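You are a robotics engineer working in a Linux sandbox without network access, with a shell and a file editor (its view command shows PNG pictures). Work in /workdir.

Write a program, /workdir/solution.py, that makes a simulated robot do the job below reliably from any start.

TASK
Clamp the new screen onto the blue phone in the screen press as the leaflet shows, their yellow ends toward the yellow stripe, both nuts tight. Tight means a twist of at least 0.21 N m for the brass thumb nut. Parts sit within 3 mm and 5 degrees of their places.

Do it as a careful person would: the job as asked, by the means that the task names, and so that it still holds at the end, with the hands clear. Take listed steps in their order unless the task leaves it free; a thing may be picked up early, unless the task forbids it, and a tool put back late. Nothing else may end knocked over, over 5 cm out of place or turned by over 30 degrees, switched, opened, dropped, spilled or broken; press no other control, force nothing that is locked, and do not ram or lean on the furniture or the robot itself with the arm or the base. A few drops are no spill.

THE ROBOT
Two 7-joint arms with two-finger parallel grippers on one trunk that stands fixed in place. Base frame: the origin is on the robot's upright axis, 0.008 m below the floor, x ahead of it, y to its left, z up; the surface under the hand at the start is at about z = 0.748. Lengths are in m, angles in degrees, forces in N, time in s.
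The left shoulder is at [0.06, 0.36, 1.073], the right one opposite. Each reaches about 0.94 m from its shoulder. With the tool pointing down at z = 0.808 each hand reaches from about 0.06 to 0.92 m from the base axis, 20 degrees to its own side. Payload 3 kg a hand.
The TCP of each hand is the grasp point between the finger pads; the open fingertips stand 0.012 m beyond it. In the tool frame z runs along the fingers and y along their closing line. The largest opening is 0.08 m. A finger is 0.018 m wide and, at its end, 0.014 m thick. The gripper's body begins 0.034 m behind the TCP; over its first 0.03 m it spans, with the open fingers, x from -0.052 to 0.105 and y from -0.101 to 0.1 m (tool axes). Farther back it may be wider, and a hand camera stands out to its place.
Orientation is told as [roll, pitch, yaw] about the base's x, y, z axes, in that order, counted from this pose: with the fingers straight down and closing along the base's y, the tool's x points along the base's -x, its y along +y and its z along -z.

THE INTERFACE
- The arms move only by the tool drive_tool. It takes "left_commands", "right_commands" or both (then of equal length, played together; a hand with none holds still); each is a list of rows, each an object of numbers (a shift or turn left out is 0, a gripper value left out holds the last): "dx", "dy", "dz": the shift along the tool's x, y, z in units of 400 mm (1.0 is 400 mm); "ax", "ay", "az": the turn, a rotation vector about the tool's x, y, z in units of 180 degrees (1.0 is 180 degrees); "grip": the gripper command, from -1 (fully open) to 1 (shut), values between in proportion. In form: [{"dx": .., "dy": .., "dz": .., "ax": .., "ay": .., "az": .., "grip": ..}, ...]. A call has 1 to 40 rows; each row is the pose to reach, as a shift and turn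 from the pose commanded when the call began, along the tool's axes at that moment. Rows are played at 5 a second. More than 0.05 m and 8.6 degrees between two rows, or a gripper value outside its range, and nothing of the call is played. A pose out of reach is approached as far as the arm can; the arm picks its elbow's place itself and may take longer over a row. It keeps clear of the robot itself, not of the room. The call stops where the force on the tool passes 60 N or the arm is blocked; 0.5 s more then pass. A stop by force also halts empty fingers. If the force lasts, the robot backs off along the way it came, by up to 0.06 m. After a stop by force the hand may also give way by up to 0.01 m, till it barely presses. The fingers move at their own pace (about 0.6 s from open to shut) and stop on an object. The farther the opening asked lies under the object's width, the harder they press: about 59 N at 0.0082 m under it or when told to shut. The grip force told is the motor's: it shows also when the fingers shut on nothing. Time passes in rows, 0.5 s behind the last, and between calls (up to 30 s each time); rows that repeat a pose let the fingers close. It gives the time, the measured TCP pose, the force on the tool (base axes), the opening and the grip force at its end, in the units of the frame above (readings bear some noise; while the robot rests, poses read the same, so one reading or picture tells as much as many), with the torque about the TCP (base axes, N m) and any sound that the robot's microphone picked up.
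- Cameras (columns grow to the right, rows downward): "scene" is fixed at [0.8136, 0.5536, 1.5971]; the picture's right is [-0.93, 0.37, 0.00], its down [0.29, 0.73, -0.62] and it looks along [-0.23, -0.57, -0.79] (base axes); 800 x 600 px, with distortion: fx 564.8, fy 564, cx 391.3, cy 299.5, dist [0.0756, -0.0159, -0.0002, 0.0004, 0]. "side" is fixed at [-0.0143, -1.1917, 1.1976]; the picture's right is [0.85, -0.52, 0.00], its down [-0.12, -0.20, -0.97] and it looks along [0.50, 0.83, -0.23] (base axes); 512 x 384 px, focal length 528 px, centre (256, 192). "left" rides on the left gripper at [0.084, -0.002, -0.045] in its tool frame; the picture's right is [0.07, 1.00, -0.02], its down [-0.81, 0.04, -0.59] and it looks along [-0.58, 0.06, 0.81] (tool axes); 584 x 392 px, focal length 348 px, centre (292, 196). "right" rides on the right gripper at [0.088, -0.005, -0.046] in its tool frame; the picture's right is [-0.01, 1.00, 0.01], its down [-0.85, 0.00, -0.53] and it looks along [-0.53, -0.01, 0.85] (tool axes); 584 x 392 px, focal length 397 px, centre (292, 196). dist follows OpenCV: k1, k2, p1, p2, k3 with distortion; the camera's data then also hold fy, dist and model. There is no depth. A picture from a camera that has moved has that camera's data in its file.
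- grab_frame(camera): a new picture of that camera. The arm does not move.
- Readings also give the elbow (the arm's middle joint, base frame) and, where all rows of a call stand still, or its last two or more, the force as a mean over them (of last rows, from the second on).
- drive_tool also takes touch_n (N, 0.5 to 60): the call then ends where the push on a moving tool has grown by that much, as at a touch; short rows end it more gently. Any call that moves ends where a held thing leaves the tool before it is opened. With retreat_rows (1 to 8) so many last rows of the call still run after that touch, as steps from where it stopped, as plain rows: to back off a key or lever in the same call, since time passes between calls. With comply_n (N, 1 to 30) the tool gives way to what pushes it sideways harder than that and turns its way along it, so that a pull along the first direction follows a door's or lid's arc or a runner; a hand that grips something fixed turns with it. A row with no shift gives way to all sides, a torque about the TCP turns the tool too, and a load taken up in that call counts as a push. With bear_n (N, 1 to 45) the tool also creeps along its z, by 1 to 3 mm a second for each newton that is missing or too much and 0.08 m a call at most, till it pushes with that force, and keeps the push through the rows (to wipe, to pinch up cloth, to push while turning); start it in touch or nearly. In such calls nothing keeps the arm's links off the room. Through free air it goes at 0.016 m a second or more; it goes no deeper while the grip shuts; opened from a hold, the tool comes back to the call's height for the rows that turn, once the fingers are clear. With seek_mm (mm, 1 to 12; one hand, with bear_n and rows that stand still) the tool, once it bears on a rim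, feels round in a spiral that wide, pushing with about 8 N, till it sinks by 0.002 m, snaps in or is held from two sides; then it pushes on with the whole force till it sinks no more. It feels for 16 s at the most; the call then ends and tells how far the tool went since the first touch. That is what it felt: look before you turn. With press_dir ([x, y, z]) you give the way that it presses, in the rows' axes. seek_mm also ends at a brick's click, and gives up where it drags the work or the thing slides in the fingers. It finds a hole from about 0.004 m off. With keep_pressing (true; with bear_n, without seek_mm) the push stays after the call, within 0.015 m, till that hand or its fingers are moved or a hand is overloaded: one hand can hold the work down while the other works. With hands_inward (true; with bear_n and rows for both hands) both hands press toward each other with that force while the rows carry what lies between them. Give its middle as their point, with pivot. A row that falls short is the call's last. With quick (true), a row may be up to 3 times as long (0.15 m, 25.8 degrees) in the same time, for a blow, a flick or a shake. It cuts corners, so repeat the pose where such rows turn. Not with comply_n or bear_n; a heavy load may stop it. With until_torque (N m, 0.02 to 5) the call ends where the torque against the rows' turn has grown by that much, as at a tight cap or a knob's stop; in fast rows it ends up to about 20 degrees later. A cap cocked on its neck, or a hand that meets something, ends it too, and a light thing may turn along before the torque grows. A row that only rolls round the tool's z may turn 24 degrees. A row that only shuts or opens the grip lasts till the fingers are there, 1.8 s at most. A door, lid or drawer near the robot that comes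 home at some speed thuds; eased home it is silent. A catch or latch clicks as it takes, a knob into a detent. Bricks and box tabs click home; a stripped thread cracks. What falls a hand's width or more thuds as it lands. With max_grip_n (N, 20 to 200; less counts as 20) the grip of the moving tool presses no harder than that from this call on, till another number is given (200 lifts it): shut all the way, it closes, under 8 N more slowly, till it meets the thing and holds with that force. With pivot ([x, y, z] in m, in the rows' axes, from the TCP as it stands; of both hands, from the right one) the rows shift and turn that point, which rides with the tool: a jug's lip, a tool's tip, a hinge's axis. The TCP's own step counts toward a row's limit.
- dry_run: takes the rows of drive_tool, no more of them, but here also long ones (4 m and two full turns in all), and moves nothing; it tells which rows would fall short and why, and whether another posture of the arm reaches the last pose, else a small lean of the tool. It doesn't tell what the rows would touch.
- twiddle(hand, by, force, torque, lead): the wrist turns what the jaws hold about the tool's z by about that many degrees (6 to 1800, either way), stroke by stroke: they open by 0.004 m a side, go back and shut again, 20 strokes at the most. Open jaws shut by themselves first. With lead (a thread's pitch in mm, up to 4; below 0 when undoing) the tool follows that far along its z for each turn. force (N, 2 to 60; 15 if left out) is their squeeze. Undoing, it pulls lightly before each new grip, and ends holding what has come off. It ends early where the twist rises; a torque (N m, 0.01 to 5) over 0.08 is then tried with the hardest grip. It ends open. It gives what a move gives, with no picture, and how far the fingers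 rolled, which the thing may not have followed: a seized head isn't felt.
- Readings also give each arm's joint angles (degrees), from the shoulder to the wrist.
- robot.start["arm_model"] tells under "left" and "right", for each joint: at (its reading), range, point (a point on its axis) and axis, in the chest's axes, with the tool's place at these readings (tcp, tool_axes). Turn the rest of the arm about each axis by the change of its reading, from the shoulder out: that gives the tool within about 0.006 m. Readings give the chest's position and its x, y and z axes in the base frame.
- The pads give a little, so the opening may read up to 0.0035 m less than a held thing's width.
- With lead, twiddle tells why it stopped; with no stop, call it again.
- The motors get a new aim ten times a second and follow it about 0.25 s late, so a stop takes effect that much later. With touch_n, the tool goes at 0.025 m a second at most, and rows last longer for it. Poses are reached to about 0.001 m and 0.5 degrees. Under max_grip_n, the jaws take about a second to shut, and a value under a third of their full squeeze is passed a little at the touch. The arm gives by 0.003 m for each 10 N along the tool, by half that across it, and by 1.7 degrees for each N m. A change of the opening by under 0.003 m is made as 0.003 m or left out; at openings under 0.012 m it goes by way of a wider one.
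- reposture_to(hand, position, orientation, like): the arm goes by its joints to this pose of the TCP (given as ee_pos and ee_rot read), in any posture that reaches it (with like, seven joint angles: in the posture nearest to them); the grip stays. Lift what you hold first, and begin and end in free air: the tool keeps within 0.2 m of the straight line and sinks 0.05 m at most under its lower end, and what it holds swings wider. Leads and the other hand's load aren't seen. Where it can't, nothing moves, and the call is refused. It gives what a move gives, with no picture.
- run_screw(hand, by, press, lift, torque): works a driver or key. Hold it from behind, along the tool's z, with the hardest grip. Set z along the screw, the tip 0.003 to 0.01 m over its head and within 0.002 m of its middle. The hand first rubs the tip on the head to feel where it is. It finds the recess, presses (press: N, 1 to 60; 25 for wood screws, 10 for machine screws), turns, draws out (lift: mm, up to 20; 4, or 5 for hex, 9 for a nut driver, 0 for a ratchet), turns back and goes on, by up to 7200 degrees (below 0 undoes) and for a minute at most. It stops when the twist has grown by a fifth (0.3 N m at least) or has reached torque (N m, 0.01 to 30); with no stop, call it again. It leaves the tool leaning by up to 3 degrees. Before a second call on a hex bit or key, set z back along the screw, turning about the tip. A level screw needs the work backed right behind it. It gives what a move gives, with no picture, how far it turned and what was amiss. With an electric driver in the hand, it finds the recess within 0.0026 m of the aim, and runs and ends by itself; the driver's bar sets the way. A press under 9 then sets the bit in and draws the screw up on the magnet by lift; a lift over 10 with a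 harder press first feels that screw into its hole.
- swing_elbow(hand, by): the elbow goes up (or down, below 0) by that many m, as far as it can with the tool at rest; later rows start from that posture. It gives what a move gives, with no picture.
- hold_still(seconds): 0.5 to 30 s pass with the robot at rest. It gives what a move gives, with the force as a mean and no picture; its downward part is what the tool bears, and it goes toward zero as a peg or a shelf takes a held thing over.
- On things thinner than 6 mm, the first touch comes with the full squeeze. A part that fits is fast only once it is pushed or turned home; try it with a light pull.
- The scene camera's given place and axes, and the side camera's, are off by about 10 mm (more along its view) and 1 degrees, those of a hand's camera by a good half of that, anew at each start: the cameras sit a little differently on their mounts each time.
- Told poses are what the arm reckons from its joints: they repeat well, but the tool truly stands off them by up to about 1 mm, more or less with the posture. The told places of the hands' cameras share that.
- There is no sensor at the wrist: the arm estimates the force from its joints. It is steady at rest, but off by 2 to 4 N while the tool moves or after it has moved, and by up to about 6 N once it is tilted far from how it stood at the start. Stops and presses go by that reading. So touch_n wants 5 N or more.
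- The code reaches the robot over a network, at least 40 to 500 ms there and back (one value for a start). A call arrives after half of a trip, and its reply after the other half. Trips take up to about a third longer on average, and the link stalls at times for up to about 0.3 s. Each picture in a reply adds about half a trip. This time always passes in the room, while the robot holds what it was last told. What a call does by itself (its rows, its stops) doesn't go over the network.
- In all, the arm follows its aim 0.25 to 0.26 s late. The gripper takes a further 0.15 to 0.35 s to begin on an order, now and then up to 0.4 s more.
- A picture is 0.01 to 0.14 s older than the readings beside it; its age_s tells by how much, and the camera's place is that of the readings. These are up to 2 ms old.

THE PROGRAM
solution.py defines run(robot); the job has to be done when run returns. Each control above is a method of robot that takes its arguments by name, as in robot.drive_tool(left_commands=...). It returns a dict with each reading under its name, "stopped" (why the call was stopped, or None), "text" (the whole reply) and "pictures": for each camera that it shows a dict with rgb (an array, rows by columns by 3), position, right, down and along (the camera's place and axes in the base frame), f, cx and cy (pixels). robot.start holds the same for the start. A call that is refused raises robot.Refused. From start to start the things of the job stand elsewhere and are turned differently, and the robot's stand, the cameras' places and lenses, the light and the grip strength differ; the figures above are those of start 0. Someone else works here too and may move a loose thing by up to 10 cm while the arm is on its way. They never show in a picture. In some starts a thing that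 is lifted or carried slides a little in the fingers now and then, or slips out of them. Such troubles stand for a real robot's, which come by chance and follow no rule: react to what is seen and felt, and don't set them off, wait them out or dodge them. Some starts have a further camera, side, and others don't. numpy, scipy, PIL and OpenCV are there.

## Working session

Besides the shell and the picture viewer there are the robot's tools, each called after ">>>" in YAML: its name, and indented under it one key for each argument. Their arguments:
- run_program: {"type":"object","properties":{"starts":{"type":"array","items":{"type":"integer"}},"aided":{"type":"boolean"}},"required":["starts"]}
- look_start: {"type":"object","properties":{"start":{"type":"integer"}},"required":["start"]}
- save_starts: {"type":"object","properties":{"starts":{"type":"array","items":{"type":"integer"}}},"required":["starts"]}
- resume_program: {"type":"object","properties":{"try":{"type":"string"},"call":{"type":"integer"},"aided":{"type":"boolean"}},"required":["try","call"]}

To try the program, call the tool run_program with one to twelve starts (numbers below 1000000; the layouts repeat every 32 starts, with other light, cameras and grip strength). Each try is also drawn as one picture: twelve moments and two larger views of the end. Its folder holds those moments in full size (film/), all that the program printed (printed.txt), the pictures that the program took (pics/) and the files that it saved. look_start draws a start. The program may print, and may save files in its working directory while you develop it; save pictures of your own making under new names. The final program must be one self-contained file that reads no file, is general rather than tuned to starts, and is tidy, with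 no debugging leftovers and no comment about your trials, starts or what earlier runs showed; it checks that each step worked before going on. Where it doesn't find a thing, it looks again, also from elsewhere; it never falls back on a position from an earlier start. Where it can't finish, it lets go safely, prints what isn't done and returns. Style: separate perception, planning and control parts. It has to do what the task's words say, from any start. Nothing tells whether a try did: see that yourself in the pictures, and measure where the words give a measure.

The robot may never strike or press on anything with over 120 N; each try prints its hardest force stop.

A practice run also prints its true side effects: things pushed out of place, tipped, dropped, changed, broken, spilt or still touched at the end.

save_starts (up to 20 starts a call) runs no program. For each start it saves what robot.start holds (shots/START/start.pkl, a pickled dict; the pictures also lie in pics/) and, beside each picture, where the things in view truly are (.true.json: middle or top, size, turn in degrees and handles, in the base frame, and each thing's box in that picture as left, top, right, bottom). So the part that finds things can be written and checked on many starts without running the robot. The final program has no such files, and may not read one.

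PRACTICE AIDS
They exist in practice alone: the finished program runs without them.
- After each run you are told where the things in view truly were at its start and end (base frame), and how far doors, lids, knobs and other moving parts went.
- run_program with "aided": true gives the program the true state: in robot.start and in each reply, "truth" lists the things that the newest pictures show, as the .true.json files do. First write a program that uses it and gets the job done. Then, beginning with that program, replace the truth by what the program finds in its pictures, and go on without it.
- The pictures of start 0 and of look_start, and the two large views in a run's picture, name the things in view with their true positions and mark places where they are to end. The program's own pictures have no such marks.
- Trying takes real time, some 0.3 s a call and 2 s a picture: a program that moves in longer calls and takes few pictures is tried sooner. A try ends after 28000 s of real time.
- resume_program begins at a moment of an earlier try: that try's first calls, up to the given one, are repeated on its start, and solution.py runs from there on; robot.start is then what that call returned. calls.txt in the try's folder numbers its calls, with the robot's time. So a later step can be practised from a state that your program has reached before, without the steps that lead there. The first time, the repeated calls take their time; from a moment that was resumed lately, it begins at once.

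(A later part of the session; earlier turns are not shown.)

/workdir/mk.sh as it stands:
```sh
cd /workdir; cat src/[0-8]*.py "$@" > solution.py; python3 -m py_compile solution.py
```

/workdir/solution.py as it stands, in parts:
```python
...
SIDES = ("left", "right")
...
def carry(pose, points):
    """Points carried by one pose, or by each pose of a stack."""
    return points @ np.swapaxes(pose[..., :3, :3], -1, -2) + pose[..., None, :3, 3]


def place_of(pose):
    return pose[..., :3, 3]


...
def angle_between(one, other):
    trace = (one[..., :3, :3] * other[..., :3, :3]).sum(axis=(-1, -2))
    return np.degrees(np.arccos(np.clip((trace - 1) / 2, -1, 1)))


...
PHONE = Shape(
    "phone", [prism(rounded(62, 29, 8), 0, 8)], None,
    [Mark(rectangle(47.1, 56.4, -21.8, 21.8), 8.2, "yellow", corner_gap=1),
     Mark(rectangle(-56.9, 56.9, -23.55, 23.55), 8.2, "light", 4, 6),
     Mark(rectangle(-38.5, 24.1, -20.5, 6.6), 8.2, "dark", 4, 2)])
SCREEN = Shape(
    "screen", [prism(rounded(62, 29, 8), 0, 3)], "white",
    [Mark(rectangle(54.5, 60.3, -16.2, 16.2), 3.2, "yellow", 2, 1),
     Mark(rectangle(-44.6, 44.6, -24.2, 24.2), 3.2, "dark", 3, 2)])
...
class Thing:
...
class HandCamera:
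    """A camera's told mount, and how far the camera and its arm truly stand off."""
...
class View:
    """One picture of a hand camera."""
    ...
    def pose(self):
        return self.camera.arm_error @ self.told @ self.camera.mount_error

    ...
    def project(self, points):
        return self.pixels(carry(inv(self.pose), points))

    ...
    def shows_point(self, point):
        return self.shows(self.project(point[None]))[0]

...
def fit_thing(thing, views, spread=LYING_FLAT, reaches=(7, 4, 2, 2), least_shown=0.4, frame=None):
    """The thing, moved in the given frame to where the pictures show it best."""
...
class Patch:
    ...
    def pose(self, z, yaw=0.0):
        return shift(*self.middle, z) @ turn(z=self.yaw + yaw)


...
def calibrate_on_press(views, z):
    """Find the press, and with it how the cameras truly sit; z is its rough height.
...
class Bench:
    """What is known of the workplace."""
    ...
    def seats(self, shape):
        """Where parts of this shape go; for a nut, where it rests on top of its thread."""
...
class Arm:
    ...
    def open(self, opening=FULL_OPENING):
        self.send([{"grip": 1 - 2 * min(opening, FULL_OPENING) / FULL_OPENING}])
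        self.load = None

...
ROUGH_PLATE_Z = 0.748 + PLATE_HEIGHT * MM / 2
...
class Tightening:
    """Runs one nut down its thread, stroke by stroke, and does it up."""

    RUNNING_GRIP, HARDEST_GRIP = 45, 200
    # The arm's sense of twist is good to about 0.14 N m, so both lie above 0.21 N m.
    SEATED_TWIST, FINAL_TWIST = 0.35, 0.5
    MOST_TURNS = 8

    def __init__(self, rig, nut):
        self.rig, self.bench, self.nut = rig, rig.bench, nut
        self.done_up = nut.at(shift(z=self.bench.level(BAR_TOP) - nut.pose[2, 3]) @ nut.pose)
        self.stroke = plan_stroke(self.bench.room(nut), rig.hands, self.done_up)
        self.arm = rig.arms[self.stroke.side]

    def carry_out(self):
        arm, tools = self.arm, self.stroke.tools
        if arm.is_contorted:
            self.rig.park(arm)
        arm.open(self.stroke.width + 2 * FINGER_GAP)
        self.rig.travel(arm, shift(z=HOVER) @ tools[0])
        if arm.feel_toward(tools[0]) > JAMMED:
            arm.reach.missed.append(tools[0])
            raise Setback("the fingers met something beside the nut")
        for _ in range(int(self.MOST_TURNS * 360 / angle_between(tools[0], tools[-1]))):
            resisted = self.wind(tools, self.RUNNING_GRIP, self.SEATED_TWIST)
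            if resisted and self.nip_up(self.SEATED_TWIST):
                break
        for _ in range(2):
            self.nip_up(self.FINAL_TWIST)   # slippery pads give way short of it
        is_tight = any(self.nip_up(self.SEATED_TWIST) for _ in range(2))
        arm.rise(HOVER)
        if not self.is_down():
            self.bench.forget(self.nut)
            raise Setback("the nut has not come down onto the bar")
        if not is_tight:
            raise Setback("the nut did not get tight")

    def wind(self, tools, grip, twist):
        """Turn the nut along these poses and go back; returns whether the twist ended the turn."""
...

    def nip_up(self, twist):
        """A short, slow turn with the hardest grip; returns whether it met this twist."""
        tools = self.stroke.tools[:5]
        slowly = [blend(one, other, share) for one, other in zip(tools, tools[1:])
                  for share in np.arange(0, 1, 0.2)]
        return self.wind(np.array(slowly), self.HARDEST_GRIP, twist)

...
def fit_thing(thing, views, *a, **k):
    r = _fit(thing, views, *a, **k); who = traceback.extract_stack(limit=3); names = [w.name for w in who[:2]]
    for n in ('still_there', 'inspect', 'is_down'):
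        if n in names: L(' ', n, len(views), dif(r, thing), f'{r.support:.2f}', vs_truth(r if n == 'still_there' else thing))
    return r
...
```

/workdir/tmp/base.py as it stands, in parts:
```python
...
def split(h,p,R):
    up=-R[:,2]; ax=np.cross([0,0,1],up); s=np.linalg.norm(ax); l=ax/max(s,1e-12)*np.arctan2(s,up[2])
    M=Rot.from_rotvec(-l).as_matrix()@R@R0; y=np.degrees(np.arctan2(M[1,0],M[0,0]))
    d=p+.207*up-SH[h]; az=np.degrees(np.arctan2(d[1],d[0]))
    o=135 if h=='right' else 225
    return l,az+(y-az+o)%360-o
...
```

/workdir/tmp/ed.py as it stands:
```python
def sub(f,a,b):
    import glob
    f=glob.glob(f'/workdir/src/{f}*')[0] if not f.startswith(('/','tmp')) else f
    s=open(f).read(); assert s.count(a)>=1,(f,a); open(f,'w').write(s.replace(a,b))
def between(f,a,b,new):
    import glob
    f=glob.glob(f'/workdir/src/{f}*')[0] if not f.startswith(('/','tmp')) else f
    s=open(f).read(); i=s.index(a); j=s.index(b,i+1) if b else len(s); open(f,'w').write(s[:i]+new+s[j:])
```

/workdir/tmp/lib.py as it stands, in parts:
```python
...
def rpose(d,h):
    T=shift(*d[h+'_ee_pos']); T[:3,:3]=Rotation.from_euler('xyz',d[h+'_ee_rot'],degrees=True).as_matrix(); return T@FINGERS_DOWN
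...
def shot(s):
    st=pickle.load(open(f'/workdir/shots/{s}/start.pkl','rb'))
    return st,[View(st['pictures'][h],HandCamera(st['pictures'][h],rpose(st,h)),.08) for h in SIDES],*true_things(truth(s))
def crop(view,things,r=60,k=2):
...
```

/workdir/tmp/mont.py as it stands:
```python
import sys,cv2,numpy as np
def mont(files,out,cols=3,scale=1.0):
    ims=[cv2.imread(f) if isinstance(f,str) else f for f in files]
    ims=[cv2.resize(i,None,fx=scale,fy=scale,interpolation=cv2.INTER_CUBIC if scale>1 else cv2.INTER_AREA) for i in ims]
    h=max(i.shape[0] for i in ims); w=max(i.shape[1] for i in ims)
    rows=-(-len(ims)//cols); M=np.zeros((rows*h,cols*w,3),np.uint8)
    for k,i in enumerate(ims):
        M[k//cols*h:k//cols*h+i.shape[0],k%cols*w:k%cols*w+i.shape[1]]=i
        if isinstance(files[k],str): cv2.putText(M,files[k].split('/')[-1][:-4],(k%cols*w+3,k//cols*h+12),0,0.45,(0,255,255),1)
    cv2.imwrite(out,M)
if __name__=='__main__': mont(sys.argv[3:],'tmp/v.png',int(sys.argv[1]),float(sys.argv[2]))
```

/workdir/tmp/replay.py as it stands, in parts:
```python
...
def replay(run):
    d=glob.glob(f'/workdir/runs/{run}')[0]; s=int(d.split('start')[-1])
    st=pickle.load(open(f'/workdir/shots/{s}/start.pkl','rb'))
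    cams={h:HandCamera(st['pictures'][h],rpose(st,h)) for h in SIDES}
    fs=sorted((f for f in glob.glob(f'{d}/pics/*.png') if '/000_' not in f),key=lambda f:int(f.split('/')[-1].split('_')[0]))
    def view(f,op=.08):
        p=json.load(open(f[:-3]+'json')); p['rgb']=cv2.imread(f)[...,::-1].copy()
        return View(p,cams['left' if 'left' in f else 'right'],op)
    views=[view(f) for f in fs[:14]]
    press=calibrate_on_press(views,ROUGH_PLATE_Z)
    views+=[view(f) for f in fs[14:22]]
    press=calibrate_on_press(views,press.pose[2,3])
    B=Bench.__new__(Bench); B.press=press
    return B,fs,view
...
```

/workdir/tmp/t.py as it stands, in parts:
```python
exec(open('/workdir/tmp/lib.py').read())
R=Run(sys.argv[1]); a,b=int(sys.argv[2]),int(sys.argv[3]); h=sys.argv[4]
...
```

```bash
cd /workdir && PYTHONPATH=tmp python3 - <<'EOF'
from ed import *
sub('50','''        for _ in range(int(self.MOST_TURNS * 360 / angle_between(tools[0], tools[-1]))):
            resisted = self.wind(tools, self.RUNNING_GRIP, self.SEATED_TWIST)
            if resisted and self.nip_up(self.SEATED_TWIST):
                break
        for _ in range(2):
            self.nip_up(self.FINAL_TWIST)   # slippery pads give way short of it
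        is_tight = any(self.nip_up(self.SEATED_TWIST) for _ in range(2))
''','''        most_strokes = int(self.MOST_TURNS * 360 / angle_between(tools[0], tools[-1]))
        is_tight = any(self.run_on() for _ in range(most_strokes))
        for _ in range(2):
            self.nip_up(self.FINAL_TWIST)   # slippery pads give way short of it
''')
sub('50','''    def nip_up(self, twist):''','''    def run_on(self):
        """One whole stroke; returns whether the nut is tight. One felt twist alone may be noise."""
        return self.wind(self.stroke.tools, self.RUNNING_GRIP, self.SEATED_TWIST) \\
            and all(self.nip_up(self.SEATED_TWIST) for _ in range(4))

    def nip_up(self, twist):''')
sub('50','MOST_TURNS = 8','MOST_TURNS = 10')
EOF
sh mk.sh && python3 -c "import ast;ast.parse(open('solution.py').read())" && awk 'length>104' solution.py; cat src/30_space.py
```

```text
# =============================================================================
# Planning: reach, room and routes
# =============================================================================

FULL_OPENING = 0.08
UPPER_ARM, FOREARM, WRIST_OFFSET, HAND_LENGTH = 0.3266, 0.3928, 0.088, 0.207
FOREARM_KINK = np.radians(12.13)    # between the forearm's axis and the elbow-wrist line


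@dataclass
class Posture:
    """How an arm stands, elbow up, at each of several tool poses."""
    slack: np.ndarray       # how much farther the wrist could reach
    bend: np.ndarray        # the angle between forearm and tool
    twist: np.ndarray       # the forearm's turn about its own axis
    roll: np.ndarray        # the last joint's angle
    elbow: np.ndarray
    wrist: np.ndarray
    forearm: np.ndarray


def shortfall(value, wanted):
    return np.clip(1 - value / wanted, 0, 1)


class Reach:
    """What one arm can reach, and how comfortably."""

    def __init__(self, side, start):
        joints = start["arm_model"][side]
        self.side = side
        self.shoulder = np.add(start["chest position"], joints["point"][0])
        self.roll_middle = np.mean(joints["range"][6])
        self.roll_span = np.ptp(joints["range"][6]) / 2
        self.sense = 1 if side == "left" else -1
        self.resting = self.on_own_side(0.42, 0.42, 1.08, 22)
        self.missed = []        # poses that the arm set out for and did not get to

    def on_own_side(self, x, y, z, pitch):
        return tool_pose((x, y * self.sense, z)) @ turn(y=pitch)

    def posture(self, tools):
        fingers = tools[..., :3, 2]
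        flange = place_of(tools) - HAND_LENGTH * fingers
        forearm = flange - self.shoulder
        for _ in range(5):
            outward = unit(forearm - fingers * dot(forearm, fingers)[..., None])
            wrist = flange - WRIST_OFFSET * outward
            span = norm(wrist - self.shoulder, axis=-1)
            line = unit(wrist - self.shoulder)
            cosine = (span ** 2 + FOREARM ** 2 - UPPER_ARM ** 2) / (2 * span * FOREARM)
            dip = np.arccos(np.clip(cosine, -1, 1))[..., None]
            above = unit(UP - line * line[..., 2:])
            forearm = line * np.cos(dip + FOREARM_KINK) - above * np.sin(dip + FOREARM_KINK)
        elbow = wrist - FOREARM * (line * np.cos(dip) - above * np.sin(dip))
        bend = np.degrees(np.arctan2(dot(forearm, outward), dot(forearm, fingers)))
        hinges = dot(unit(np.cross(forearm, fingers)), np.cross(above, line))
        twist = np.degrees(np.arccos(np.clip(hinges, -1, 1)))
        spin = np.arctan2(-dot(outward, tools[..., :3, 1]), -dot(outward, tools[..., :3, 0]))
        roll = wrap(self.sense * np.degrees(spin), self.roll_middle)
        return Posture(UPPER_ARM + FOREARM - span, bend, twist, roll, elbow, wrist, forearm)

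    def can_pass(self, tools):
        """Whether the arm gets along these poses without stretching out or flipping its wrist."""
        posture = self.posture(tools)
        return (posture.slack.min() > 0 and posture.bend.min() > 12 and posture.twist.max() < 115
                and abs(posture.roll - self.roll_middle).max() < self.roll_span + 4)

    def strain(self, tools):
        """A cost that grows toward the arm's limits and is infinite beyond them."""
        posture = self.posture(tools)
        roll_left = self.roll_span - abs(posture.roll - self.roll_middle)
        idle_hand = place_of(self.resting)[:2] * (1, -1)
        apart = np.minimum(norm(posture.wrist[..., :2] - idle_hand, axis=-1),
                           norm(place_of(tools)[..., :2] - idle_hand, axis=-1))
        within = ((posture.slack > 4 * MM) & (posture.slack < 0.51) & (posture.bend > 16)
                  & (posture.twist < 100) & (roll_left > 0) & (apart > 0.28))
        cost = (shortfall(posture.slack, 0.02) + 4 * shortfall(posture.bend, 38)
                + 3 * shortfall(100 - posture.twist, 40) + 2 * shortfall(roll_left, 14)
                + 6 * shortfall(apart, 0.42))
        for pose in self.missed:
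            cost += 12 * shortfall(distance(tools, pose) / 0.15 + angle_between(tools, pose) / 40, 1)
        return np.where(within, cost, np.inf)


def lattice(xs, ys, zs):
    return np.array(list(itertools.product(xs, ys, zs)), float) * MM


def finger_points(shut, opened):
    """Points on the fingers, over their travel between two openings."""
    travel = (opened - shut) / 2 / MM
    across = np.linspace(-9, 9, 5)
    finger = np.vstack([lattice(across, np.linspace(0, travel + 14, 6), (12, 6, 0)),
                        lattice(across * 1.15, (8, travel + 18), (-4,)),
                        lattice(across * 1.15, (10, travel + 22), (-11,)),
                        lattice(across * 1.15, (13, 20, travel + 26), (-18, -26))])
    finger[:, 1] += shut / 2
    return np.vstack([finger, finger * (1, -1, 1)])


def hand_points(mount):
    """Points on the gripper's body, its camera and the wrist's last link."""
    wide = np.linspace(-103, 103, 19)
    camera = carry(mount, lattice((-13, 0, 13), (-13, 0, 13), (0, -13, -26)))
    stalk = np.linspace((0.03, 0, -0.085), camera.mean(axis=0) + 6 * MM * UP, 5)
    return np.vstack([lattice((-19, -6, 6, 19), wide, (-34,)),
                      lattice((-22, 22), wide, (-48, -64)),
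                      lattice((-26, 0, 26), wide[::3], (-100,)),
                      lattice((-52, -38), (-18, -6, 6, 18), (-43, -56, -69, -82)),
                      lattice((-44, 0, 44), (-90, -44, 0, 44), (-105, -150)),
                      camera, stalk])


def forearm_points(tools, posture):
    """Points under the wrist and the forearm."""
    ball = np.vstack([at_height(circle(55, corners=8), -10), at_height(circle(33, corners=5), -45),
                      [(0, 0, -0.055)]])
    sideways = 0.07 * unit(np.cross(posture.forearm, tools[..., :3, 2]))
    centres = np.stack([posture.wrist - back * posture.forearm + side * sideways
                        for back in (-0.03, 0.05, 0.13) for side in (-1, 0, 1)], axis=-2)
    return (centres[..., None, :] + ball).reshape(*tools.shape[:-2], 9 * len(ball), 3)


def part_points(part):
    """Points all over a part, in its own frame and at its true size."""
    solids = part.shape.solids
    spokes = [np.linspace(solid, np.roll(solid, 1, axis=0), 12).reshape(-1, 3) for solid in solids]
    return np.unique(np.round(np.vstack(spokes) * part.scale / 0.004) * 0.004, axis=0)


def footprints(thing):
    """Yield (outline, top, extra margin) for the columns of space that a thing fills."""
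    corners = carry(thing.model, thing.shape.corners)
    if thing.shape is LEAFLET:
        foot, top = corners[::2], corners[1::2]
        for share in np.linspace(0, 1, 30):
            line = foot + share * (top - foot)
            yield np.vstack([line, top])[:, :2], line[0, 2] + 0.01, 4 * MM
    elif thing.shape in TALL_THINGS:
        yield circle(TALL_RADIUS, *thing.middle[:2]), corners[:, 2].min(), 2 * MM
        yield corners[:, :2], corners[:, 2].max(), 2 * MM
    else:
        for solid in thing.shape.solids:
            corners = carry(thing.model, solid)
            yield corners[:, :2], corners[:, 2].max(), 0.0


class Room:
    """Height maps of the bench, with every thing widened by one of three margins."""

    CORNER, CELLS = np.array([0.0, -0.95]), (1350, 1900)
    SNUG, SAFE, WIDE = 1.5 * MM, 6 * MM, 16 * MM

    def __init__(self, things, bench_z):
        columns = sorted((c for thing in things for c in footprints(thing)), key=lambda c: c[1])
        self.maps = {}
        for margin in (self.SNUG, self.SAFE, self.WIDE):
            heights = self.maps[margin] = np.full(self.CELLS, bench_z, np.float32)
            for outline, top, extra in columns:
                cells = np.round((outline - self.CORNER) / MM).astype(np.int32)
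                hull = cv2.convexHull(cells[:, ::-1].copy())
                cv2.fillConvexPoly(heights, hull, float(top))
                cv2.polylines(heights, [hull], True, float(top), int(2 * (margin + extra) / MM))

    def headroom(self, points, margin):
        """How far the lowest of each set of points stays above what lies under it."""
        cells = np.clip(((points[..., :2] - self.CORNER) / MM + 0.5).astype(int),
                        0, np.subtract(self.CELLS, 1))
        return (points[..., 2] - self.maps[margin][cells[..., 0], cells[..., 1]]).min(axis=-1)


def sweep(start, end, yaw_change=None):
    """Tool poses along a line, with lean and yaw changing evenly, a row's step apart."""
    (lean, yaw), (end_lean, end_yaw) = lean_and_yaw(start), lean_and_yaw(end)
    yaw_change = wrap(end_yaw - yaw, yaw_change or 0.0)
    count = int(max(distance(start, end) / 0.035,
                    np.hypot(norm(end_lean - lean), yaw_change) / 7.2)) + 1
    return [tool_pose(place_of(start) + share * (place_of(end) - place_of(start)),
                      lean + share * (end_lean - lean), yaw + share * yaw_change)
            for share in np.arange(1, count + 1) / count]


def spin_between(reach, roll, goal):
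    """The yaw change that takes the last joint to its angle at the goal, not through its stop."""
    return reach.sense * float(reach.posture(goal).roll - roll)


def is_roomy(room, reach, tools, body):
    """Whether hand, load and forearm are well clear of everything at these poses."""
    posture = reach.posture(tools)
    return ((room.headroom(carry(tools, body), room.WIDE) > 10 * MM)
            & (room.headroom(forearm_points(tools, posture), room.WIDE) > 5 * MM))


def plan_route(room, reach, start, roll, goal, body):
    """The lowest clear way: up, across and down, drawn in toward the shoulder if need be."""
    spin = spin_between(reach, roll, goal)
    lowest = min(start[2, 3], goal[2, 3])
    fallback = None
    for drawn_in, rise in itertools.product((0, 0.06, 0.14), (0, 0.03, 0.06, 0.1, 0.14, 0.19)):
        first, last = (shift(z=max(lowest + rise - pose[2, 3], 0)) @ pose for pose in (start, goal))
        across = np.array([first] + sweep(first, last, spin))
        inward = unit((reach.shoulder - place_of(across)) * (1, 1, 0))
        bow = np.sin(np.linspace(0, np.pi, len(across)))[:, None]
        across[:, :3, 3] += drawn_in * bow * inward
        halves = np.array([blend(a, b, 0.5) for a, b in zip(across, across[1:])])
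        if is_roomy(room, reach, np.vstack([across[1:-1], halves]), body).all():
            if reach.can_pass(np.vstack([halves, across[1:]])):
                return [*across, goal]
            fallback = fallback or [*across, goal]
    if fallback is None:
        raise Setback(f"the {reach.side} hand has no clear way")
    return fallback


def plan_viewpoint(room, reach, mount, target, range_, yaw, leeway=90):
    """The easiest tool pose, near this yaw, whose camera looks down on the target."""
    leans = [lean for lean in itertools.product(range(-40, 41, 10), repeat=2) if norm(lean) < 43]
    options = list(itertools.product(leans, range(-leeway, leeway + 1, 30), (0, 0.04, 0.09, 0.15)))
    tools = np.array([tool_pose((0, 0, 0), lean, yaw + aside) for lean, aside, _ in options])
    aside, farther = np.array([option[1:] for option in options]).T
    sights = tools @ mount @ turn(x=3)
    tools[:, :3, 3] = target - place_of(sights) - sights[:, :3, 2] * (range_ + farther)[:, None]
    slant = 180 - tilt_of(sights)
    cost = (reach.strain(tools) + (slant / 25) ** 2 + ((180 - tilt_of(tools)) / 40) ** 2
            + abs(aside) / 45 + farther / 0.03)
    body = np.vstack([hand_points(mount), finger_points(FULL_OPENING, FULL_OPENING)])
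    rays = np.linspace(target + 0.05 * UP, place_of(tools @ mount), 20, axis=1)
    cost[~is_roomy(room, reach, tools, body) | (room.headroom(rays, room.WIDE) < 0)] = np.inf
    if not np.isfinite(cost.min()):
        raise Setback(f"the {reach.side} hand has nowhere to look from")
    return tools[cost.argmin()]
```

>>> run_program:
  starts: [225,228,231,235,236,243,246,248,252,230,232,239]

```text
start 225: the program ran to its end; ended at 905 s after 439 calls; force stops 0; side effects: none; picture: runs/026_start225/film.png
truly, at the start (base frame, m): corner stop middle [0.476, -0.052, 0.745], turned 142.0 degrees; corner stop middle [0.747, 0.125, 0.745], turned -147.0 degrees; corner stop middle [0.831, 0.124, 0.745], turned -178.0 degrees; corner stop middle [0.751, 0.192, 0.745], turned -157.0 degrees; screenless blue phone middle [0.672, -0.279, 0.758], turned 62.0 degrees; new white screen middle [0.749, -0.3, 0.755], turned 77.0 degrees; red press pad middle [0.395, -0.173, 0.742], turned 118.0 degrees; black pressure bar middle [0.617, 0.032, 0.742], turned 77.0 degrees; brass thumb nut middle [0.86, 0.221, 0.744], turned 89.0 degrees; brass thumb nut middle [0.685, 0.217, 0.744], turned -19.0 degrees; cotton bud pot middle [0.549, -0.23, 0.784], turned -41.0 degrees; ribbed parts rest middle [0.71, -0.287, 0.745], turned -104.0 degrees
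truly, at the end (base frame, m): corner stop middle [0.789, -0.106, 0.76], turned -96.0 degrees; corner stop middle [0.746, 0.017, 0.76], turned 84.0 degrees; corner stop middle [0.735, -0.101, 0.76], turned 174.0 degrees; corner stop middle [0.8, 0.012, 0.76], turned -4.0 degrees; screenless blue phone middle [0.768, -0.045, 0.756], turned -96.0 degrees; new white screen middle [0.767, -0.045, 0.761], turned -95.0 degrees; red press pad middle [0.767, -0.045, 0.768], turned -95.0 degrees; black pressure bar middle [0.767, -0.044, 0.778], turned 84.0 degrees; brass thumb nut middle [0.758, -0.139, 0.79], turned -161.0 degrees; brass thumb nut middle [0.777, 0.05, 0.79], turned 146.0 degrees; cotton bud pot middle [0.549, -0.23, 0.784], turned -41.0 degrees; new green battery pack middle [0.579, -0.611, 0.743], turned -54.0 degrees
Done: the screen is clamped onto the phone and both nuts are tight.

start 228: the program ran to its end; ended at 967 s after 468 calls; force stops 0; side effects: none; picture: runs/026_start228/film.png
truly, at the start (base frame, m): corner stop middle [0.814, 0.269, 0.748], turned 99.0 degrees; corner stop middle [0.716, 0.323, 0.748], turned -126.0 degrees; corner stop middle [0.604, 0.171, 0.748], turned 153.0 degrees; corner stop middle [0.726, 0.395, 0.748], turned -15.0 degrees; screenless blue phone middle [0.567, -0.26, 0.761], turned 110.0 degrees; new white screen middle [0.654, -0.238, 0.759], turned -81.0 degrees; red press pad middle [0.338, -0.004, 0.744], turned -156.0 degrees; black pressure bar middle [0.557, 0.277, 0.744], turned -25.0 degrees; brass thumb nut middle [0.593, 0.342, 0.747], turned 114.0 degrees; brass thumb nut middle [0.655, 0.058, 0.747], turned 117.0 degrees; cleaning alcohol bottle middle [0.58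, -0.067, 0.81], turned -175.0 degrees; ribbed parts rest middle [0.611, -0.25, 0.748], turned -75.0 degrees; leaflet middle [0.936, -0.041, 0.872], turned -95.0 degrees
truly, at the end (base frame, m): corner stop middle [0.773, -0.028, 0.764], turned -96.0 degrees; corner stop middle [0.727, 0.107, 0.764], turned 84.0 degrees; corner stop middle [0.787, 0.1, 0.764], turned -5.0 degrees; corner stop middle [0.713, -0.022, 0.764], turned 174.0 degrees; screenless blue phone middle [0.75, 0.039, 0.76], turned -97.0 degrees; new white screen middle [0.75, 0.04, 0.766], turned -96.0 degrees; red press pad middle [0.751, 0.04, 0.773], turned 84.0 degrees; black pressure bar middle [0.751, 0.039, 0.784], turned 84.0 degrees; brass thumb nut middle [0.761, 0.143, 0.797], turned -136.0 degrees; brass thumb nut middle [0.739, -0.065, 0.797], turned -79.0 degrees; new green battery pack middle [0.511, -0.579, 0.745], turned -128.0 degrees; steel thumb screw middle [0.668, -0.54, 0.759], turned -96.0 degrees; ribbed parts rest middle [0.611, -0.25, 0.748], turned -75.0 degrees; steel thumb screw middle [0.663, -0.591, 0.759], turned -96.0 degrees
Setback: the left arm stopped: it fell short
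Done: the screen is clamped onto the phone and both nuts are tight.

start 231: the program ran to its end; ended at 978 s after 456 calls; force stops 0; side effects: none; picture: runs/026_start231/film.png
truly, at the start (base frame, m): corner stop middle [0.808, 0.129, 0.755], turned 59.0 degrees; corner stop middle [0.678, -0.038, 0.755], turned -64.0 degrees; corner stop middle [0.849, 0.245, 0.755], turned -176.0 degrees; corner stop middle [0.752, 0.184, 0.755], turned 98.0 degrees; screenless blue phone middle [0.707, -0.397, 0.77], turned -159.0 degrees; new white screen middle [0.794, -0.466, 0.768], turned -119.0 degrees; red press pad middle [0.474, -0.35, 0.752], turned -81.0 degrees; black pressure bar middle [0.581, 0.16, 0.752], turned -105.0 degrees; brass thumb nut middle [0.789, 0.084, 0.755], turned 155.0 degrees; brass thumb nut middle [0.497, -0.128, 0.755], turned -148.0 degrees; cleaning alcohol bottle middle [0.586, -0.297, 0.818], turned 129.0 degrees; cotton bud pot middle [0.614, -0.155, 0.795], turned 12.0 degrees; ribbed parts rest middle [0.749, -0.445, 0.757], turned -116.0 degrees; steel thumb screw middle [0.734, -0.701, 0.767], turned -94.0 degrees
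truly, at the end (base frame, m): corner stop middle [0.765, -0.056, 0.772], turned 86.0 degrees; corner stop middle [0.814, -0.182, 0.772], turned -93.0 degrees; corner stop middle [0.821, -0.059, 0.772], turned -4.0 degrees; corner stop middle [0.758, -0.179, 0.772], turned 177.0 degrees; screenless blue phone middle [0.789, -0.119, 0.767], turned -93.0 degrees; new white screen middle [0.789, -0.12, 0.773], turned -93.0 degrees; red press pad middle [0.79, -0.12, 0.78], turned -94.0 degrees; black pressure bar middle [0.789, -0.119, 0.79], turned -94.0 degrees; brass thumb nut middle [0.796, -0.02, 0.802], turned 169.0 degrees; brass thumb nut middle [0.783, -0.219, 0.802], turned 41.0 degrees; cleaning alcohol bottle middle [0.586, -0.297, 0.818], turned 129.0 degrees; cotton bud pot middle [0.614, -0.155, 0.795], turned 12.0 degrees
Done: the screen is clamped onto the phone and both nuts are tight.

start 235: the program ran to its end; ended at 969 s after 457 calls; force stops 0; side effects: none; picture: runs/026_start235/film.png
truly, at the start (base frame, m): corner stop middle [0.691, 0.23, 0.748], turned 35.0 degrees; corner stop middle [0.555, 0.216, 0.748], turned -123.0 degrees; corner stop middle [0.672, -0.024, 0.748], turned -42.0 degrees; corner stop middle [0.717, 0.151, 0.748], turned -37.0 degrees; screenless blue phone middle [0.694, -0.369, 0.763], turned -35.0 degrees; new white screen middle [0.784, -0.305, 0.761], turned -52.0 degrees; red press pad middle [0.455, -0.22, 0.745], turned 124.0 degrees; black pressure bar middle [0.546, 0.045, 0.745], turned 92.0 degrees; brass thumb nut middle [0.758, 0.286, 0.748], turned -73.0 degrees; brass thumb nut middle [0.62, 0.234, 0.748], turned -149.0 degrees; cleaning alcohol bottle middle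 [0.603, -0.196, 0.811], turned -92.0 degrees; leaflet middle [0.943, -0.035, 0.874], turned -92.0 degrees; ribbed parts rest middle [0.746, -0.328, 0.75], turned -58.0 degrees
truly, at the end (base frame, m): corner stop middle [0.731, -0.129, 0.763], turned -178.0 degrees; corner stop middle [0.781, -0.012, 0.763], turned 2.0 degrees; corner stop middle [0.784, -0.127, 0.763], turned -88.0 degrees; corner stop middle [0.727, -0.013, 0.763], turned 92.0 degrees; screenless blue phone middle [0.755, -0.07, 0.76], turned -88.0 degrees; new white screen middle [0.756, -0.071, 0.765], turned -88.0 degrees; red press pad middle [0.756, -0.07, 0.771], turned -88.0 degrees; black pressure bar middle [0.756, -0.071, 0.78], turned 92.0 degrees; brass thumb nut middle [0.753, 0.023, 0.792], turned 123.0 degrees; brass thumb nut middle [0.759, -0.164, 0.792], turned 73.0 degrees; cleaning alcohol bottle middle [0.603, -0.196, 0.811], turned -92.0 degrees
Done: the screen is clamped onto the phone and both nuts are tight.

start 236: the program ran to its end; ended at 1049 s after 543 calls; force stops 0; side effects: none; picture: runs/026_start236/film.png
truly, at the start (base frame, m): corner stop middle [0.662, 0.105, 0.739], turned -61.0 degrees; corner stop middle [0.719, -0.037, 0.739], turned -166.0 degrees; corner stop middle [0.805, 0.301, 0.739], turned 107.0 degrees; corner stop middle [0.582, 0.007, 0.739], turned 94.0 degrees; screenless blue phone middle [0.797, -0.212, 0.752], turned 107.0 degrees; new white screen middle [0.885, -0.184, 0.749], turned 98.0 degrees; red press pad middle [0.578, -0.127, 0.736], turned -58.0 degrees; black pressure bar middle [0.496, 0.233, 0.736], turned 124.0 degrees; brass thumb nut middle [0.729, 0.308, 0.739], turned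 93.0 degrees; brass thumb nut middle [0.651, 0.245, 0.739], turned -33.0 degrees; cotton bud pot middle [0.584, -0.364, 0.778], turned -76.0 degrees; ribbed parts rest middle [0.835, -0.195, 0.739], turned -77.0 degrees; cleaning alcohol bottle middle [0.885, 0.443, 0.802], turned 176.0 degrees
truly, at the end (base frame, m): corner stop middle [0.801, -0.009, 0.756], turned -165.0 degrees; corner stop middle [0.859, 0.006, 0.756], turned -78.0 degrees; corner stop middle [0.77, 0.117, 0.756], turned 104.0 degrees; corner stop middle [0.827, 0.131, 0.756], turned 15.0 degrees; screenless blue phone middle [0.815, 0.061, 0.752], turned -76.0 degrees; new white screen middle [0.814, 0.061, 0.758], turned -76.0 degrees; red press pad middle [0.815, 0.061, 0.765], turned 104.0 degrees; black pressure bar middle [0.815, 0.06, 0.775], turned -76.0 degrees; brass thumb nut middle [0.84, -0.04, 0.789], turned -149.0 degrees; brass thumb nut middle [0.789, 0.163, 0.789], turned -123.0 degrees; cotton bud pot middle [0.584, -0.364, 0.778], turned -76.0 degrees
Setback: the right arm stopped: stopped in row 1 (right hand): the held thing left the tool; the commanded pose is now the measured one
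Setback: the thumb nut is no longer where it was
Setback: the left arm stopped: stopped in row 5 (left hand): the held thing left the tool; the commanded pose is now the measured one
Done: the screen is clamped onto the phone and both nuts are tight.

start 243: the program ran to its end; ended at 1352 s after 622 calls; force stops 0; side effects: none; picture: runs/026_start243/film.png
truly, at the start (base frame, m): corner stop middle [0.691, 0.237, 0.75], turned -147.0 degrees; corner stop middle [0.865, 0.377, 0.75], turned 157.0 degrees; corner stop middle [0.635, 0.19, 0.75], turned 13.0 degrees; corner stop middle [0.795, 0.262, 0.75], turned -164.0 degrees; screenless blue phone middle [0.815, -0.259, 0.763], turned 96.0 degrees; new white screen middle [0.911, -0.247, 0.76], turned 94.0 degrees; red press pad middle [0.634, -0.285, 0.747], turned 23.0 degrees; black pressure bar middle [0.565, -0.069, 0.747], turned 130.0 degrees; brass thumb nut middle [0.79, 0.391, 0.75], turned 145.0 degrees; brass thumb nut middle [0.606, 0.3, 0.75], turned -86.0 degrees; cleaning alcohol bottle middle [0.441, 0.367, 0.812], turned -170.0 degrees; cotton bud pot middle [0.647, 0.072, 0.789], turned -54.0 degrees; ribbed parts rest middle [0.866, -0.254, 0.75], turned -84.0 degrees
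truly, at the end (base frame, m): corner stop middle [0.859, -0.007, 0.767], turned -76.0 degrees; corner stop middle [0.8, -0.021, 0.767], turned -167.0 degrees; corner stop middle [0.768, 0.105, 0.767], turned 104.0 degrees; corner stop middle [0.827, 0.12, 0.767], turned 14.0 degrees; screenless blue phone middle [0.814, 0.049, 0.763], turned -75.0 degrees; new white screen middle [0.813, 0.049, 0.769], turned -75.0 degrees; red press pad middle [0.814, 0.05, 0.776], turned -75.0 degrees; black pressure bar middle [0.814, 0.049, 0.787], turned -76.0 degrees; brass thumb nut middle [0.787, 0.151, 0.8], turned 75.0 degrees; brass thumb nut middle [0.839, -0.053, 0.8], turned 18.0 degrees; cleaning alcohol bottle middle [0.441, 0.367, 0.812], turned -170.0 degrees
Setback: the right arm stopped: stopped in row 4 (right hand): the held thing left the tool; the commanded pose is now the measured one
Setback: the left arm stopped: stopped in row 3 (left hand): the held thing left the tool; the commanded pose is now the measured one
Setback: the left arm stopped: stopped in row 8 (left hand): the held thing left the tool; the commanded pose is now the measured one
Done: the screen is clamped onto the phone and both nuts are tight.

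start 246: the program ran to its end; ended at 1066 s after 526 calls; force stops 0; side effects: none; picture: runs/026_start246/film.png
truly, at the start (base frame, m): corner stop middle [0.806, 0.114, 0.755], turned 95.0 degrees; corner stop middle [0.734, 0.019, 0.755], turned 22.0 degrees; corner stop middle [0.723, 0.205, 0.755], turned 48.0 degrees; corner stop middle [0.67, 0.121, 0.755], turned 114.0 degrees; screenless blue phone middle [0.795, -0.313, 0.769], turned 60.0 degrees; new white screen middle [0.903, -0.349, 0.767], turned 77.0 degrees; red press pad middle [0.476, -0.039, 0.753], turned -116.0 degrees; black pressure bar middle [0.609, 0.257, 0.753], turned 73.0 degrees; brass thumb nut middle [0.745, -0.193, 0.755], turned 150.0 degrees; brass thumb nut middle [0.633, -0.092, 0.755], turned -77.0 degrees; cleaning alcohol bottle middle [0.947, 0.285, 0.819], turned 147.0 degrees
truly, at the end (base frame, m): corner stop middle [0.803, -0.023, 0.77], turned 100.0 degrees; corner stop middle [0.822, -0.135, 0.77], turned -170.0 degrees; corner stop middle [0.874, -0.127, 0.77], turned -81.0 degrees; corner stop middle [0.855, -0.014, 0.77], turned 10.0 degrees; screenless blue phone middle [0.838, -0.074, 0.767], turned -80.0 degrees; new white screen middle [0.839, -0.074, 0.772], turned -81.0 degrees; red press pad middle [0.839, -0.074, 0.778], turned 100.0 degrees; black pressure bar middle [0.839, -0.074, 0.787], turned 100.0 degrees; brass thumb nut middle [0.823, 0.016, 0.799], turned -50.0 degrees; brass thumb nut middle [0.854, -0.166, 0.799], turned 90.0 degrees
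Setback: the corner stop is no longer where it was
Done: the screen is clamped onto the phone and both nuts are tight.

start 248: the program ran to its end; ended at 927 s after 471 calls; force stops 0; side effects: none; picture: runs/026_start248/film.png
truly, at the start (base frame, m): corner stop middle [0.685, 0.27, 0.743], turned -2.0 degrees; corner stop middle [0.639, 0.06, 0.743], turned 29.0 degrees; corner stop middle [0.743, 0.311, 0.743], turned -176.0 degrees; corner stop middle [0.834, 0.217, 0.743], turned -135.0 degrees; screenless blue phone middle [0.777, -0.279, 0.755], turned 99.0 degrees; new white screen middle [0.87, -0.264, 0.752], turned -92.0 degrees; red press pad middle [0.472, -0.019, 0.739], turned 46.0 degrees; black pressure bar middle [0.509, 0.208, 0.739], turned -91.0 degrees; brass thumb nut middle [0.734, 0.234, 0.742], turned 34.0 degrees; brass thumb nut middle [0.674, 0.0, 0.742], turned -146.0 degrees; cleaning alcohol bottle middle [0.426, 0.441, 0.805], turned 79.0 degrees; ribbed parts rest middle [0.824, -0.271, 0.742], turned -81.0 degrees
truly, at the end (base frame, m): corner stop middle [0.805, -0.049, 0.76], turned -165.0 degrees; corner stop middle [0.865, -0.035, 0.76], turned -75.0 degrees; corner stop middle [0.834, 0.094, 0.76], turned 14.0 degrees; corner stop middle [0.774, 0.08, 0.76], turned 103.0 degrees; screenless blue phone middle [0.819, 0.023, 0.756], turned -76.0 degrees; new white screen middle [0.819, 0.022, 0.762], turned -76.0 degrees; red press pad middle [0.82, 0.022, 0.769], turned 103.0 degrees; black pressure bar middle [0.819, 0.022, 0.78], turned 104.0 degrees; brass thumb nut middle [0.794, 0.126, 0.793], turned -26.0 degrees; brass thumb nut middle [0.844, -0.082, 0.793], turned -36.0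 degrees; cleaning alcohol bottle middle [0.426, 0.441, 0.805], turned 79.0 degrees
Setback: the parts rest does not lie as it seemed to
Done: the screen is clamped onto the phone and both nuts are tight.

start 252: the program ran to its end; ended at 922 s after 439 calls; force stops 0; side effects: none; picture: runs/026_start252/film.png
truly, at the start (base frame, m): corner stop middle [0.684, 0.185, 0.744], turned 136.0 degrees; corner stop middle [0.715, 0.14, 0.744], turned -68.0 degrees; corner stop middle [0.752, 0.28, 0.744], turned -23.0 degrees; corner stop middle [0.891, 0.178, 0.744], turned 88.0 degrees; screenless blue phone middle [0.598, -0.275, 0.759], turned 56.0 degrees; new white screen middle [0.705, -0.322, 0.757], turned 74.0 degrees; red press pad middle [0.515, -0.152, 0.741], turned -83.0 degrees; black pressure bar middle [0.616, 0.073, 0.741], turned -8.0 degrees; brass thumb nut middle [0.788, 0.146, 0.744], turned -98.0 degrees; brass thumb nut middle [0.649, 0.007, 0.744], turned -46.0 degrees; ribbed parts rest middle [0.659, -0.303, 0.746], turned -113.0 degrees; cotton bud pot middle [0.666, -0.587, 0.784], turned -68.0 degrees; leaflet middle [0.922, -0.096, 0.86], turned -101.0 degrees
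truly, at the end (base frame, m): corner stop middle [0.799, -0.048, 0.76], turned -10.0 degrees; corner stop middle [0.743, -0.038, 0.76], turned 80.0 degrees; corner stop middle [0.721, -0.159, 0.76], turned 170.0 degrees; corner stop middle [0.777, -0.17, 0.76], turned -100.0 degrees; screenless blue phone middle [0.76, -0.103, 0.756], turned -100.0 degrees; new white screen middle [0.76, -0.103, 0.762], turned -100.0 degrees; red press pad middle [0.76, -0.103, 0.768], turned 80.0 degrees; black pressure bar middle [0.76, -0.103, 0.778], turned -100.0 degrees; brass thumb nut middle [0.778, -0.006, 0.791], turned 142.0 degrees; brass thumb nut middle [0.743, -0.201, 0.791], turned 27.0 degrees; cotton bud pot middle [0.666, -0.587, 0.784], turned -68.0 degrees; ribbed parts rest middle [0.659, -0.303, 0.746], turned -113.0 degrees
Done: the screen is clamped onto the phone and both nuts are tight.

start 230: the program ran to its end; ended at 822 s after 393 calls; force stops 0; side effects: none; picture: runs/026_start230/film.png
truly, at the start (base frame, m): corner stop middle [0.649, 0.073, 0.75], turned 58.0 degrees; corner stop middle [0.792, 0.091, 0.75], turned 47.0 degrees; corner stop middle [0.843, 0.249, 0.75], turned -172.0 degrees; corner stop middle [0.713, 0.235, 0.75], turned 145.0 degrees; screenless blue phone middle [0.706, -0.392, 0.764], turned 97.0 degrees; new white screen middle [0.797, -0.366, 0.761], turned -80.0 degrees; red press pad middle [0.395, -0.321, 0.747], turned 155.0 degrees; black pressure bar middle [0.568, -0.012, 0.747], turned -83.0 degrees; brass thumb nut middle [0.465, 0.086, 0.749], turned 171.0 degrees; brass thumb nut middle [0.602, 0.211, 0.749], turned -121.0 degrees; cleaning alcohol bottle middle [0.527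, 0.355, 0.812], turned 70.0 degrees; ribbed parts rest middle [0.757, -0.375, 0.75], turned -81.0 degrees; leaflet middle [0.945, -0.062, 0.878], turned -93.0 degrees
truly, at the end (base frame, m): corner stop middle [0.771, -0.157, 0.767], turned -91.0 degrees; corner stop middle [0.713, -0.027, 0.767], turned 89.0 degrees; corner stop middle [0.711, -0.156, 0.767], turned 179.0 degrees; corner stop middle [0.773, -0.028, 0.767], turned 0.0 degrees; screenless blue phone middle [0.743, -0.092, 0.762], turned -91.0 degrees; new white screen middle [0.742, -0.093, 0.768], turned -91.0 degrees; red press pad middle [0.743, -0.092, 0.775], turned -90.0 degrees; black pressure bar middle [0.742, -0.092, 0.786], turned -90.0 degrees; brass thumb nut middle [0.741, -0.196, 0.799], turned 46.0 degrees; brass thumb nut middle [0.743, 0.012, 0.799], turned -74.0 degrees; cleaning alcohol bottle middle [0.527, 0.355, 0.812], turned 70.0 degrees
Done: the screen is clamped onto the phone and both nuts are tight.

start 232: the program ran to its end; ended at 1164 s after 535 calls; force stops 0; side effects: none; picture: runs/026_start232/film.png
truly, at the start (base frame, m): corner stop middle [0.718, 0.257, 0.755], turned -116.0 degrees; corner stop middle [0.694, 0.322, 0.755], turned -155.0 degrees; corner stop middle [0.563, 0.11, 0.755], turned 52.0 degrees; corner stop middle [0.856, 0.401, 0.755], turned -32.0 degrees; screenless blue phone middle [0.589, -0.206, 0.771], turned 77.0 degrees; new white screen middle [0.677, -0.226, 0.768], turned 87.0 degrees; red press pad middle [0.308, -0.246, 0.752], turned -106.0 degrees; black pressure bar middle [0.451, 0.107, 0.752], turned 128.0 degrees; brass thumb nut middle [0.626, 0.275, 0.755], turned -139.0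 degrees; brass thumb nut middle [0.595, 0.02, 0.755], turned -68.0 degrees; ribbed parts rest middle [0.636, -0.217, 0.757], turned -103.0 degrees
truly, at the end (base frame, m): corner stop middle [0.704, 0.048, 0.771], turned 85.0 degrees; corner stop middle [0.693, -0.074, 0.771], turned 176.0 degrees; corner stop middle [0.749, -0.079, 0.771], turned -95.0 degrees; corner stop middle [0.76, 0.043, 0.771], turned -5.0 degrees; screenless blue phone middle [0.726, -0.016, 0.767], turned -95.0 degrees; new white screen middle [0.726, -0.016, 0.773], turned -95.0 degrees; red press pad middle [0.726, -0.016, 0.779], turned -95.0 degrees; black pressure bar middle [0.726, -0.016, 0.79], turned -95.0 degrees; brass thumb nut middle [0.717, -0.114, 0.802], turned -38.0 degrees; brass thumb nut middle [0.735, 0.082, 0.802], turned -71.0 degrees; new green battery pack middle [0.481, -0.63, 0.754], turned -119.0 degrees; steel thumb screw middle [0.653, -0.595, 0.768], turned -95.0 degrees; ribbed parts rest middle [0.636, -0.217, 0.757], turned -103.0 degrees; steel thumb screw middle [0.648, -0.648, 0.768], turned -95.0 degrees
Setback: the right arm stopped: stopped in row 1 (right hand): the held thing left the tool; the commanded pose is now the measured one
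Setback: the right arm stopped: stopped in row 21 (right hand): the held thing left the tool; the commanded pose is now the measured one
Done: the screen is clamped onto the phone and both nuts are tight.

start 239: the program ran to its end; ended at 1195 s after 529 calls; force stops 0; side effects: none; picture: runs/026_start239/film.png
truly, at the start (base frame, m): corner stop middle [0.665, 0.274, 0.74], turned 18.0 degrees; corner stop middle [0.599, 0.286, 0.74], turned -159.0 degrees; corner stop middle [0.653, 0.361, 0.74], turned -153.0 degrees; corner stop middle [0.611, 0.186, 0.74], turned 89.0 degrees; screenless blue phone middle [0.694, -0.222, 0.754], turned 69.0 degrees; new white screen middle [0.793, -0.247, 0.752], turned -86.0 degrees; red press pad middle [0.354, 0.05, 0.736], turned -57.0 degrees; black pressure bar middle [0.524, 0.101, 0.736], turned 78.0 degrees; brass thumb nut middle [0.792, 0.329, 0.739], turned -167.0 degrees; brass thumb nut middle [0.59, 0.071, 0.739], turned -54.0 degrees
truly, at the end (base frame, m): corner stop middle [0.736, -0.04, 0.756], turned -172.0 degrees; corner stop middle [0.718, 0.084, 0.756], turned 98.0 degrees; corner stop middle [0.775, 0.092, 0.756], turned 9.0 degrees; corner stop middle [0.794, -0.031, 0.756], turned -82.0 degrees; screenless blue phone middle [0.757, 0.026, 0.752], turned -82.0 degrees; new white screen middle [0.755, 0.025, 0.757], turned -81.0 degrees; red press pad middle [0.756, 0.027, 0.764], turned 98.0 degrees; black pressure bar middle [0.756, 0.026, 0.775], turned -82.0 degrees; brass thumb nut middle [0.741, 0.126, 0.787], turned 128.0 degrees; brass thumb nut middle [0.77, -0.073, 0.787], turned -96.0 degrees
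Setback: the corner stop is no longer where it was
Setback: the press pad is no longer where it was
Done: the screen is clamped onto the phone and both nuts are tight.
```

```bash
cd /workdir && cp solution.py tmp/solution_v026.py && cat > tmp/ends.py <<'EOF'
exec(open('/workdir/tmp/lib.py').read())
st=pickle.load(open('/workdir/shots/0/start.pkl','rb'))
tiles=[]
for d in sorted(glob.glob(f'/workdir/runs/{sys.argv[1]}_*')):
    cams={h:HandCamera(st['pictures'][h],rpose(st,h)) for h in SIDES}
    fs=sorted((f for f in glob.glob(f'{d}/pics/*.png') if '/000_' not in f),key=lambda f:int(f.split('/')[-1].split('_')[0]))
    def view(f):
        p=json.load(open(f[:-3]+'json')); p['rgb']=cv2.imread(f)[...,::-1].copy()
        return View(p,cams['left' if 'left' in f else 'right'],.07)
    views=[view(f) for f in fs]
    press=calibrate_on_press(views[:14],ROUGH_PLATE_Z); press=calibrate_on_press(views[:22],press.pose[2,3])
    B=Bench.__new__(Bench); B.press=press
    for sh in (PHONE,SCREEN):
        t=Thing(sh,B.seats(sh)[0],press.scale)
        ends=carry(press.model,np.array([(.115,0,0),(-.06,0,0.008)]))
        c=[v for v in views[22:] if all(v.shows_point(e) for e in ends) and norm(place_of(v.pose)-t.middle)<.4]
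        v=max(c,key=lambda v:fit_thing(t,[v],reaches=(4,2)).support)
        X,Y=np.meshgrid(np.linspace(-.13,.13,300),np.linspace(.065,-.065,150))
        u=v.project(carry(press.model,np.c_[X.ravel(),Y.ravel(),np.full(X.size,.008)])).reshape(150,300,2).astype(np.float32)
        im=cv2.remap(v.rgb[...,::-1].copy(),u[...,0],u[...,1],cv2.INTER_LINEAR); cv2.putText(im,d.split('start')[-1],(2,14),0,.5,(0,255,0),1); tiles.append(im)
while len(tiles)%4: tiles.append(tiles[0]*0)
cv2.imwrite('/workdir/tmp/v.png',np.vstack([np.hstack(tiles[i:i+4]) for i in range(0,len(tiles),4)]))
EOF
OMP_NUM_THREADS=1 python3 tmp/ends.py 026
```

```text
(no output)
```

View /workdir/tmp/v.png

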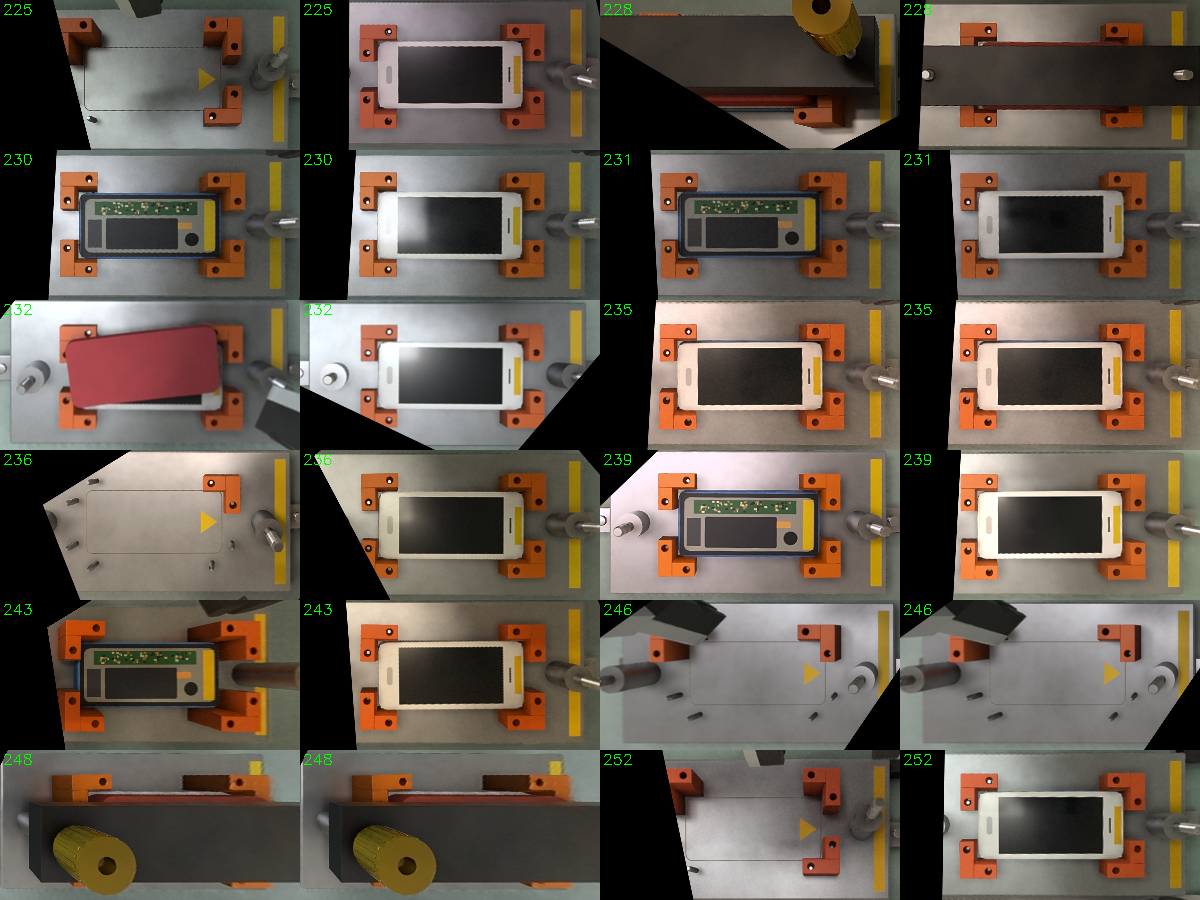

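```bash
cd /workdir && sed -i 's/\[(.115,0,0),(-.06,0,0.008)\]/[(.05,0,0.008),(-.04,0,0.008)]/' tmp/ends.py && OMP_NUM_THREADS=1 python3 tmp/ends.py 026
```

```text
(no output)
```

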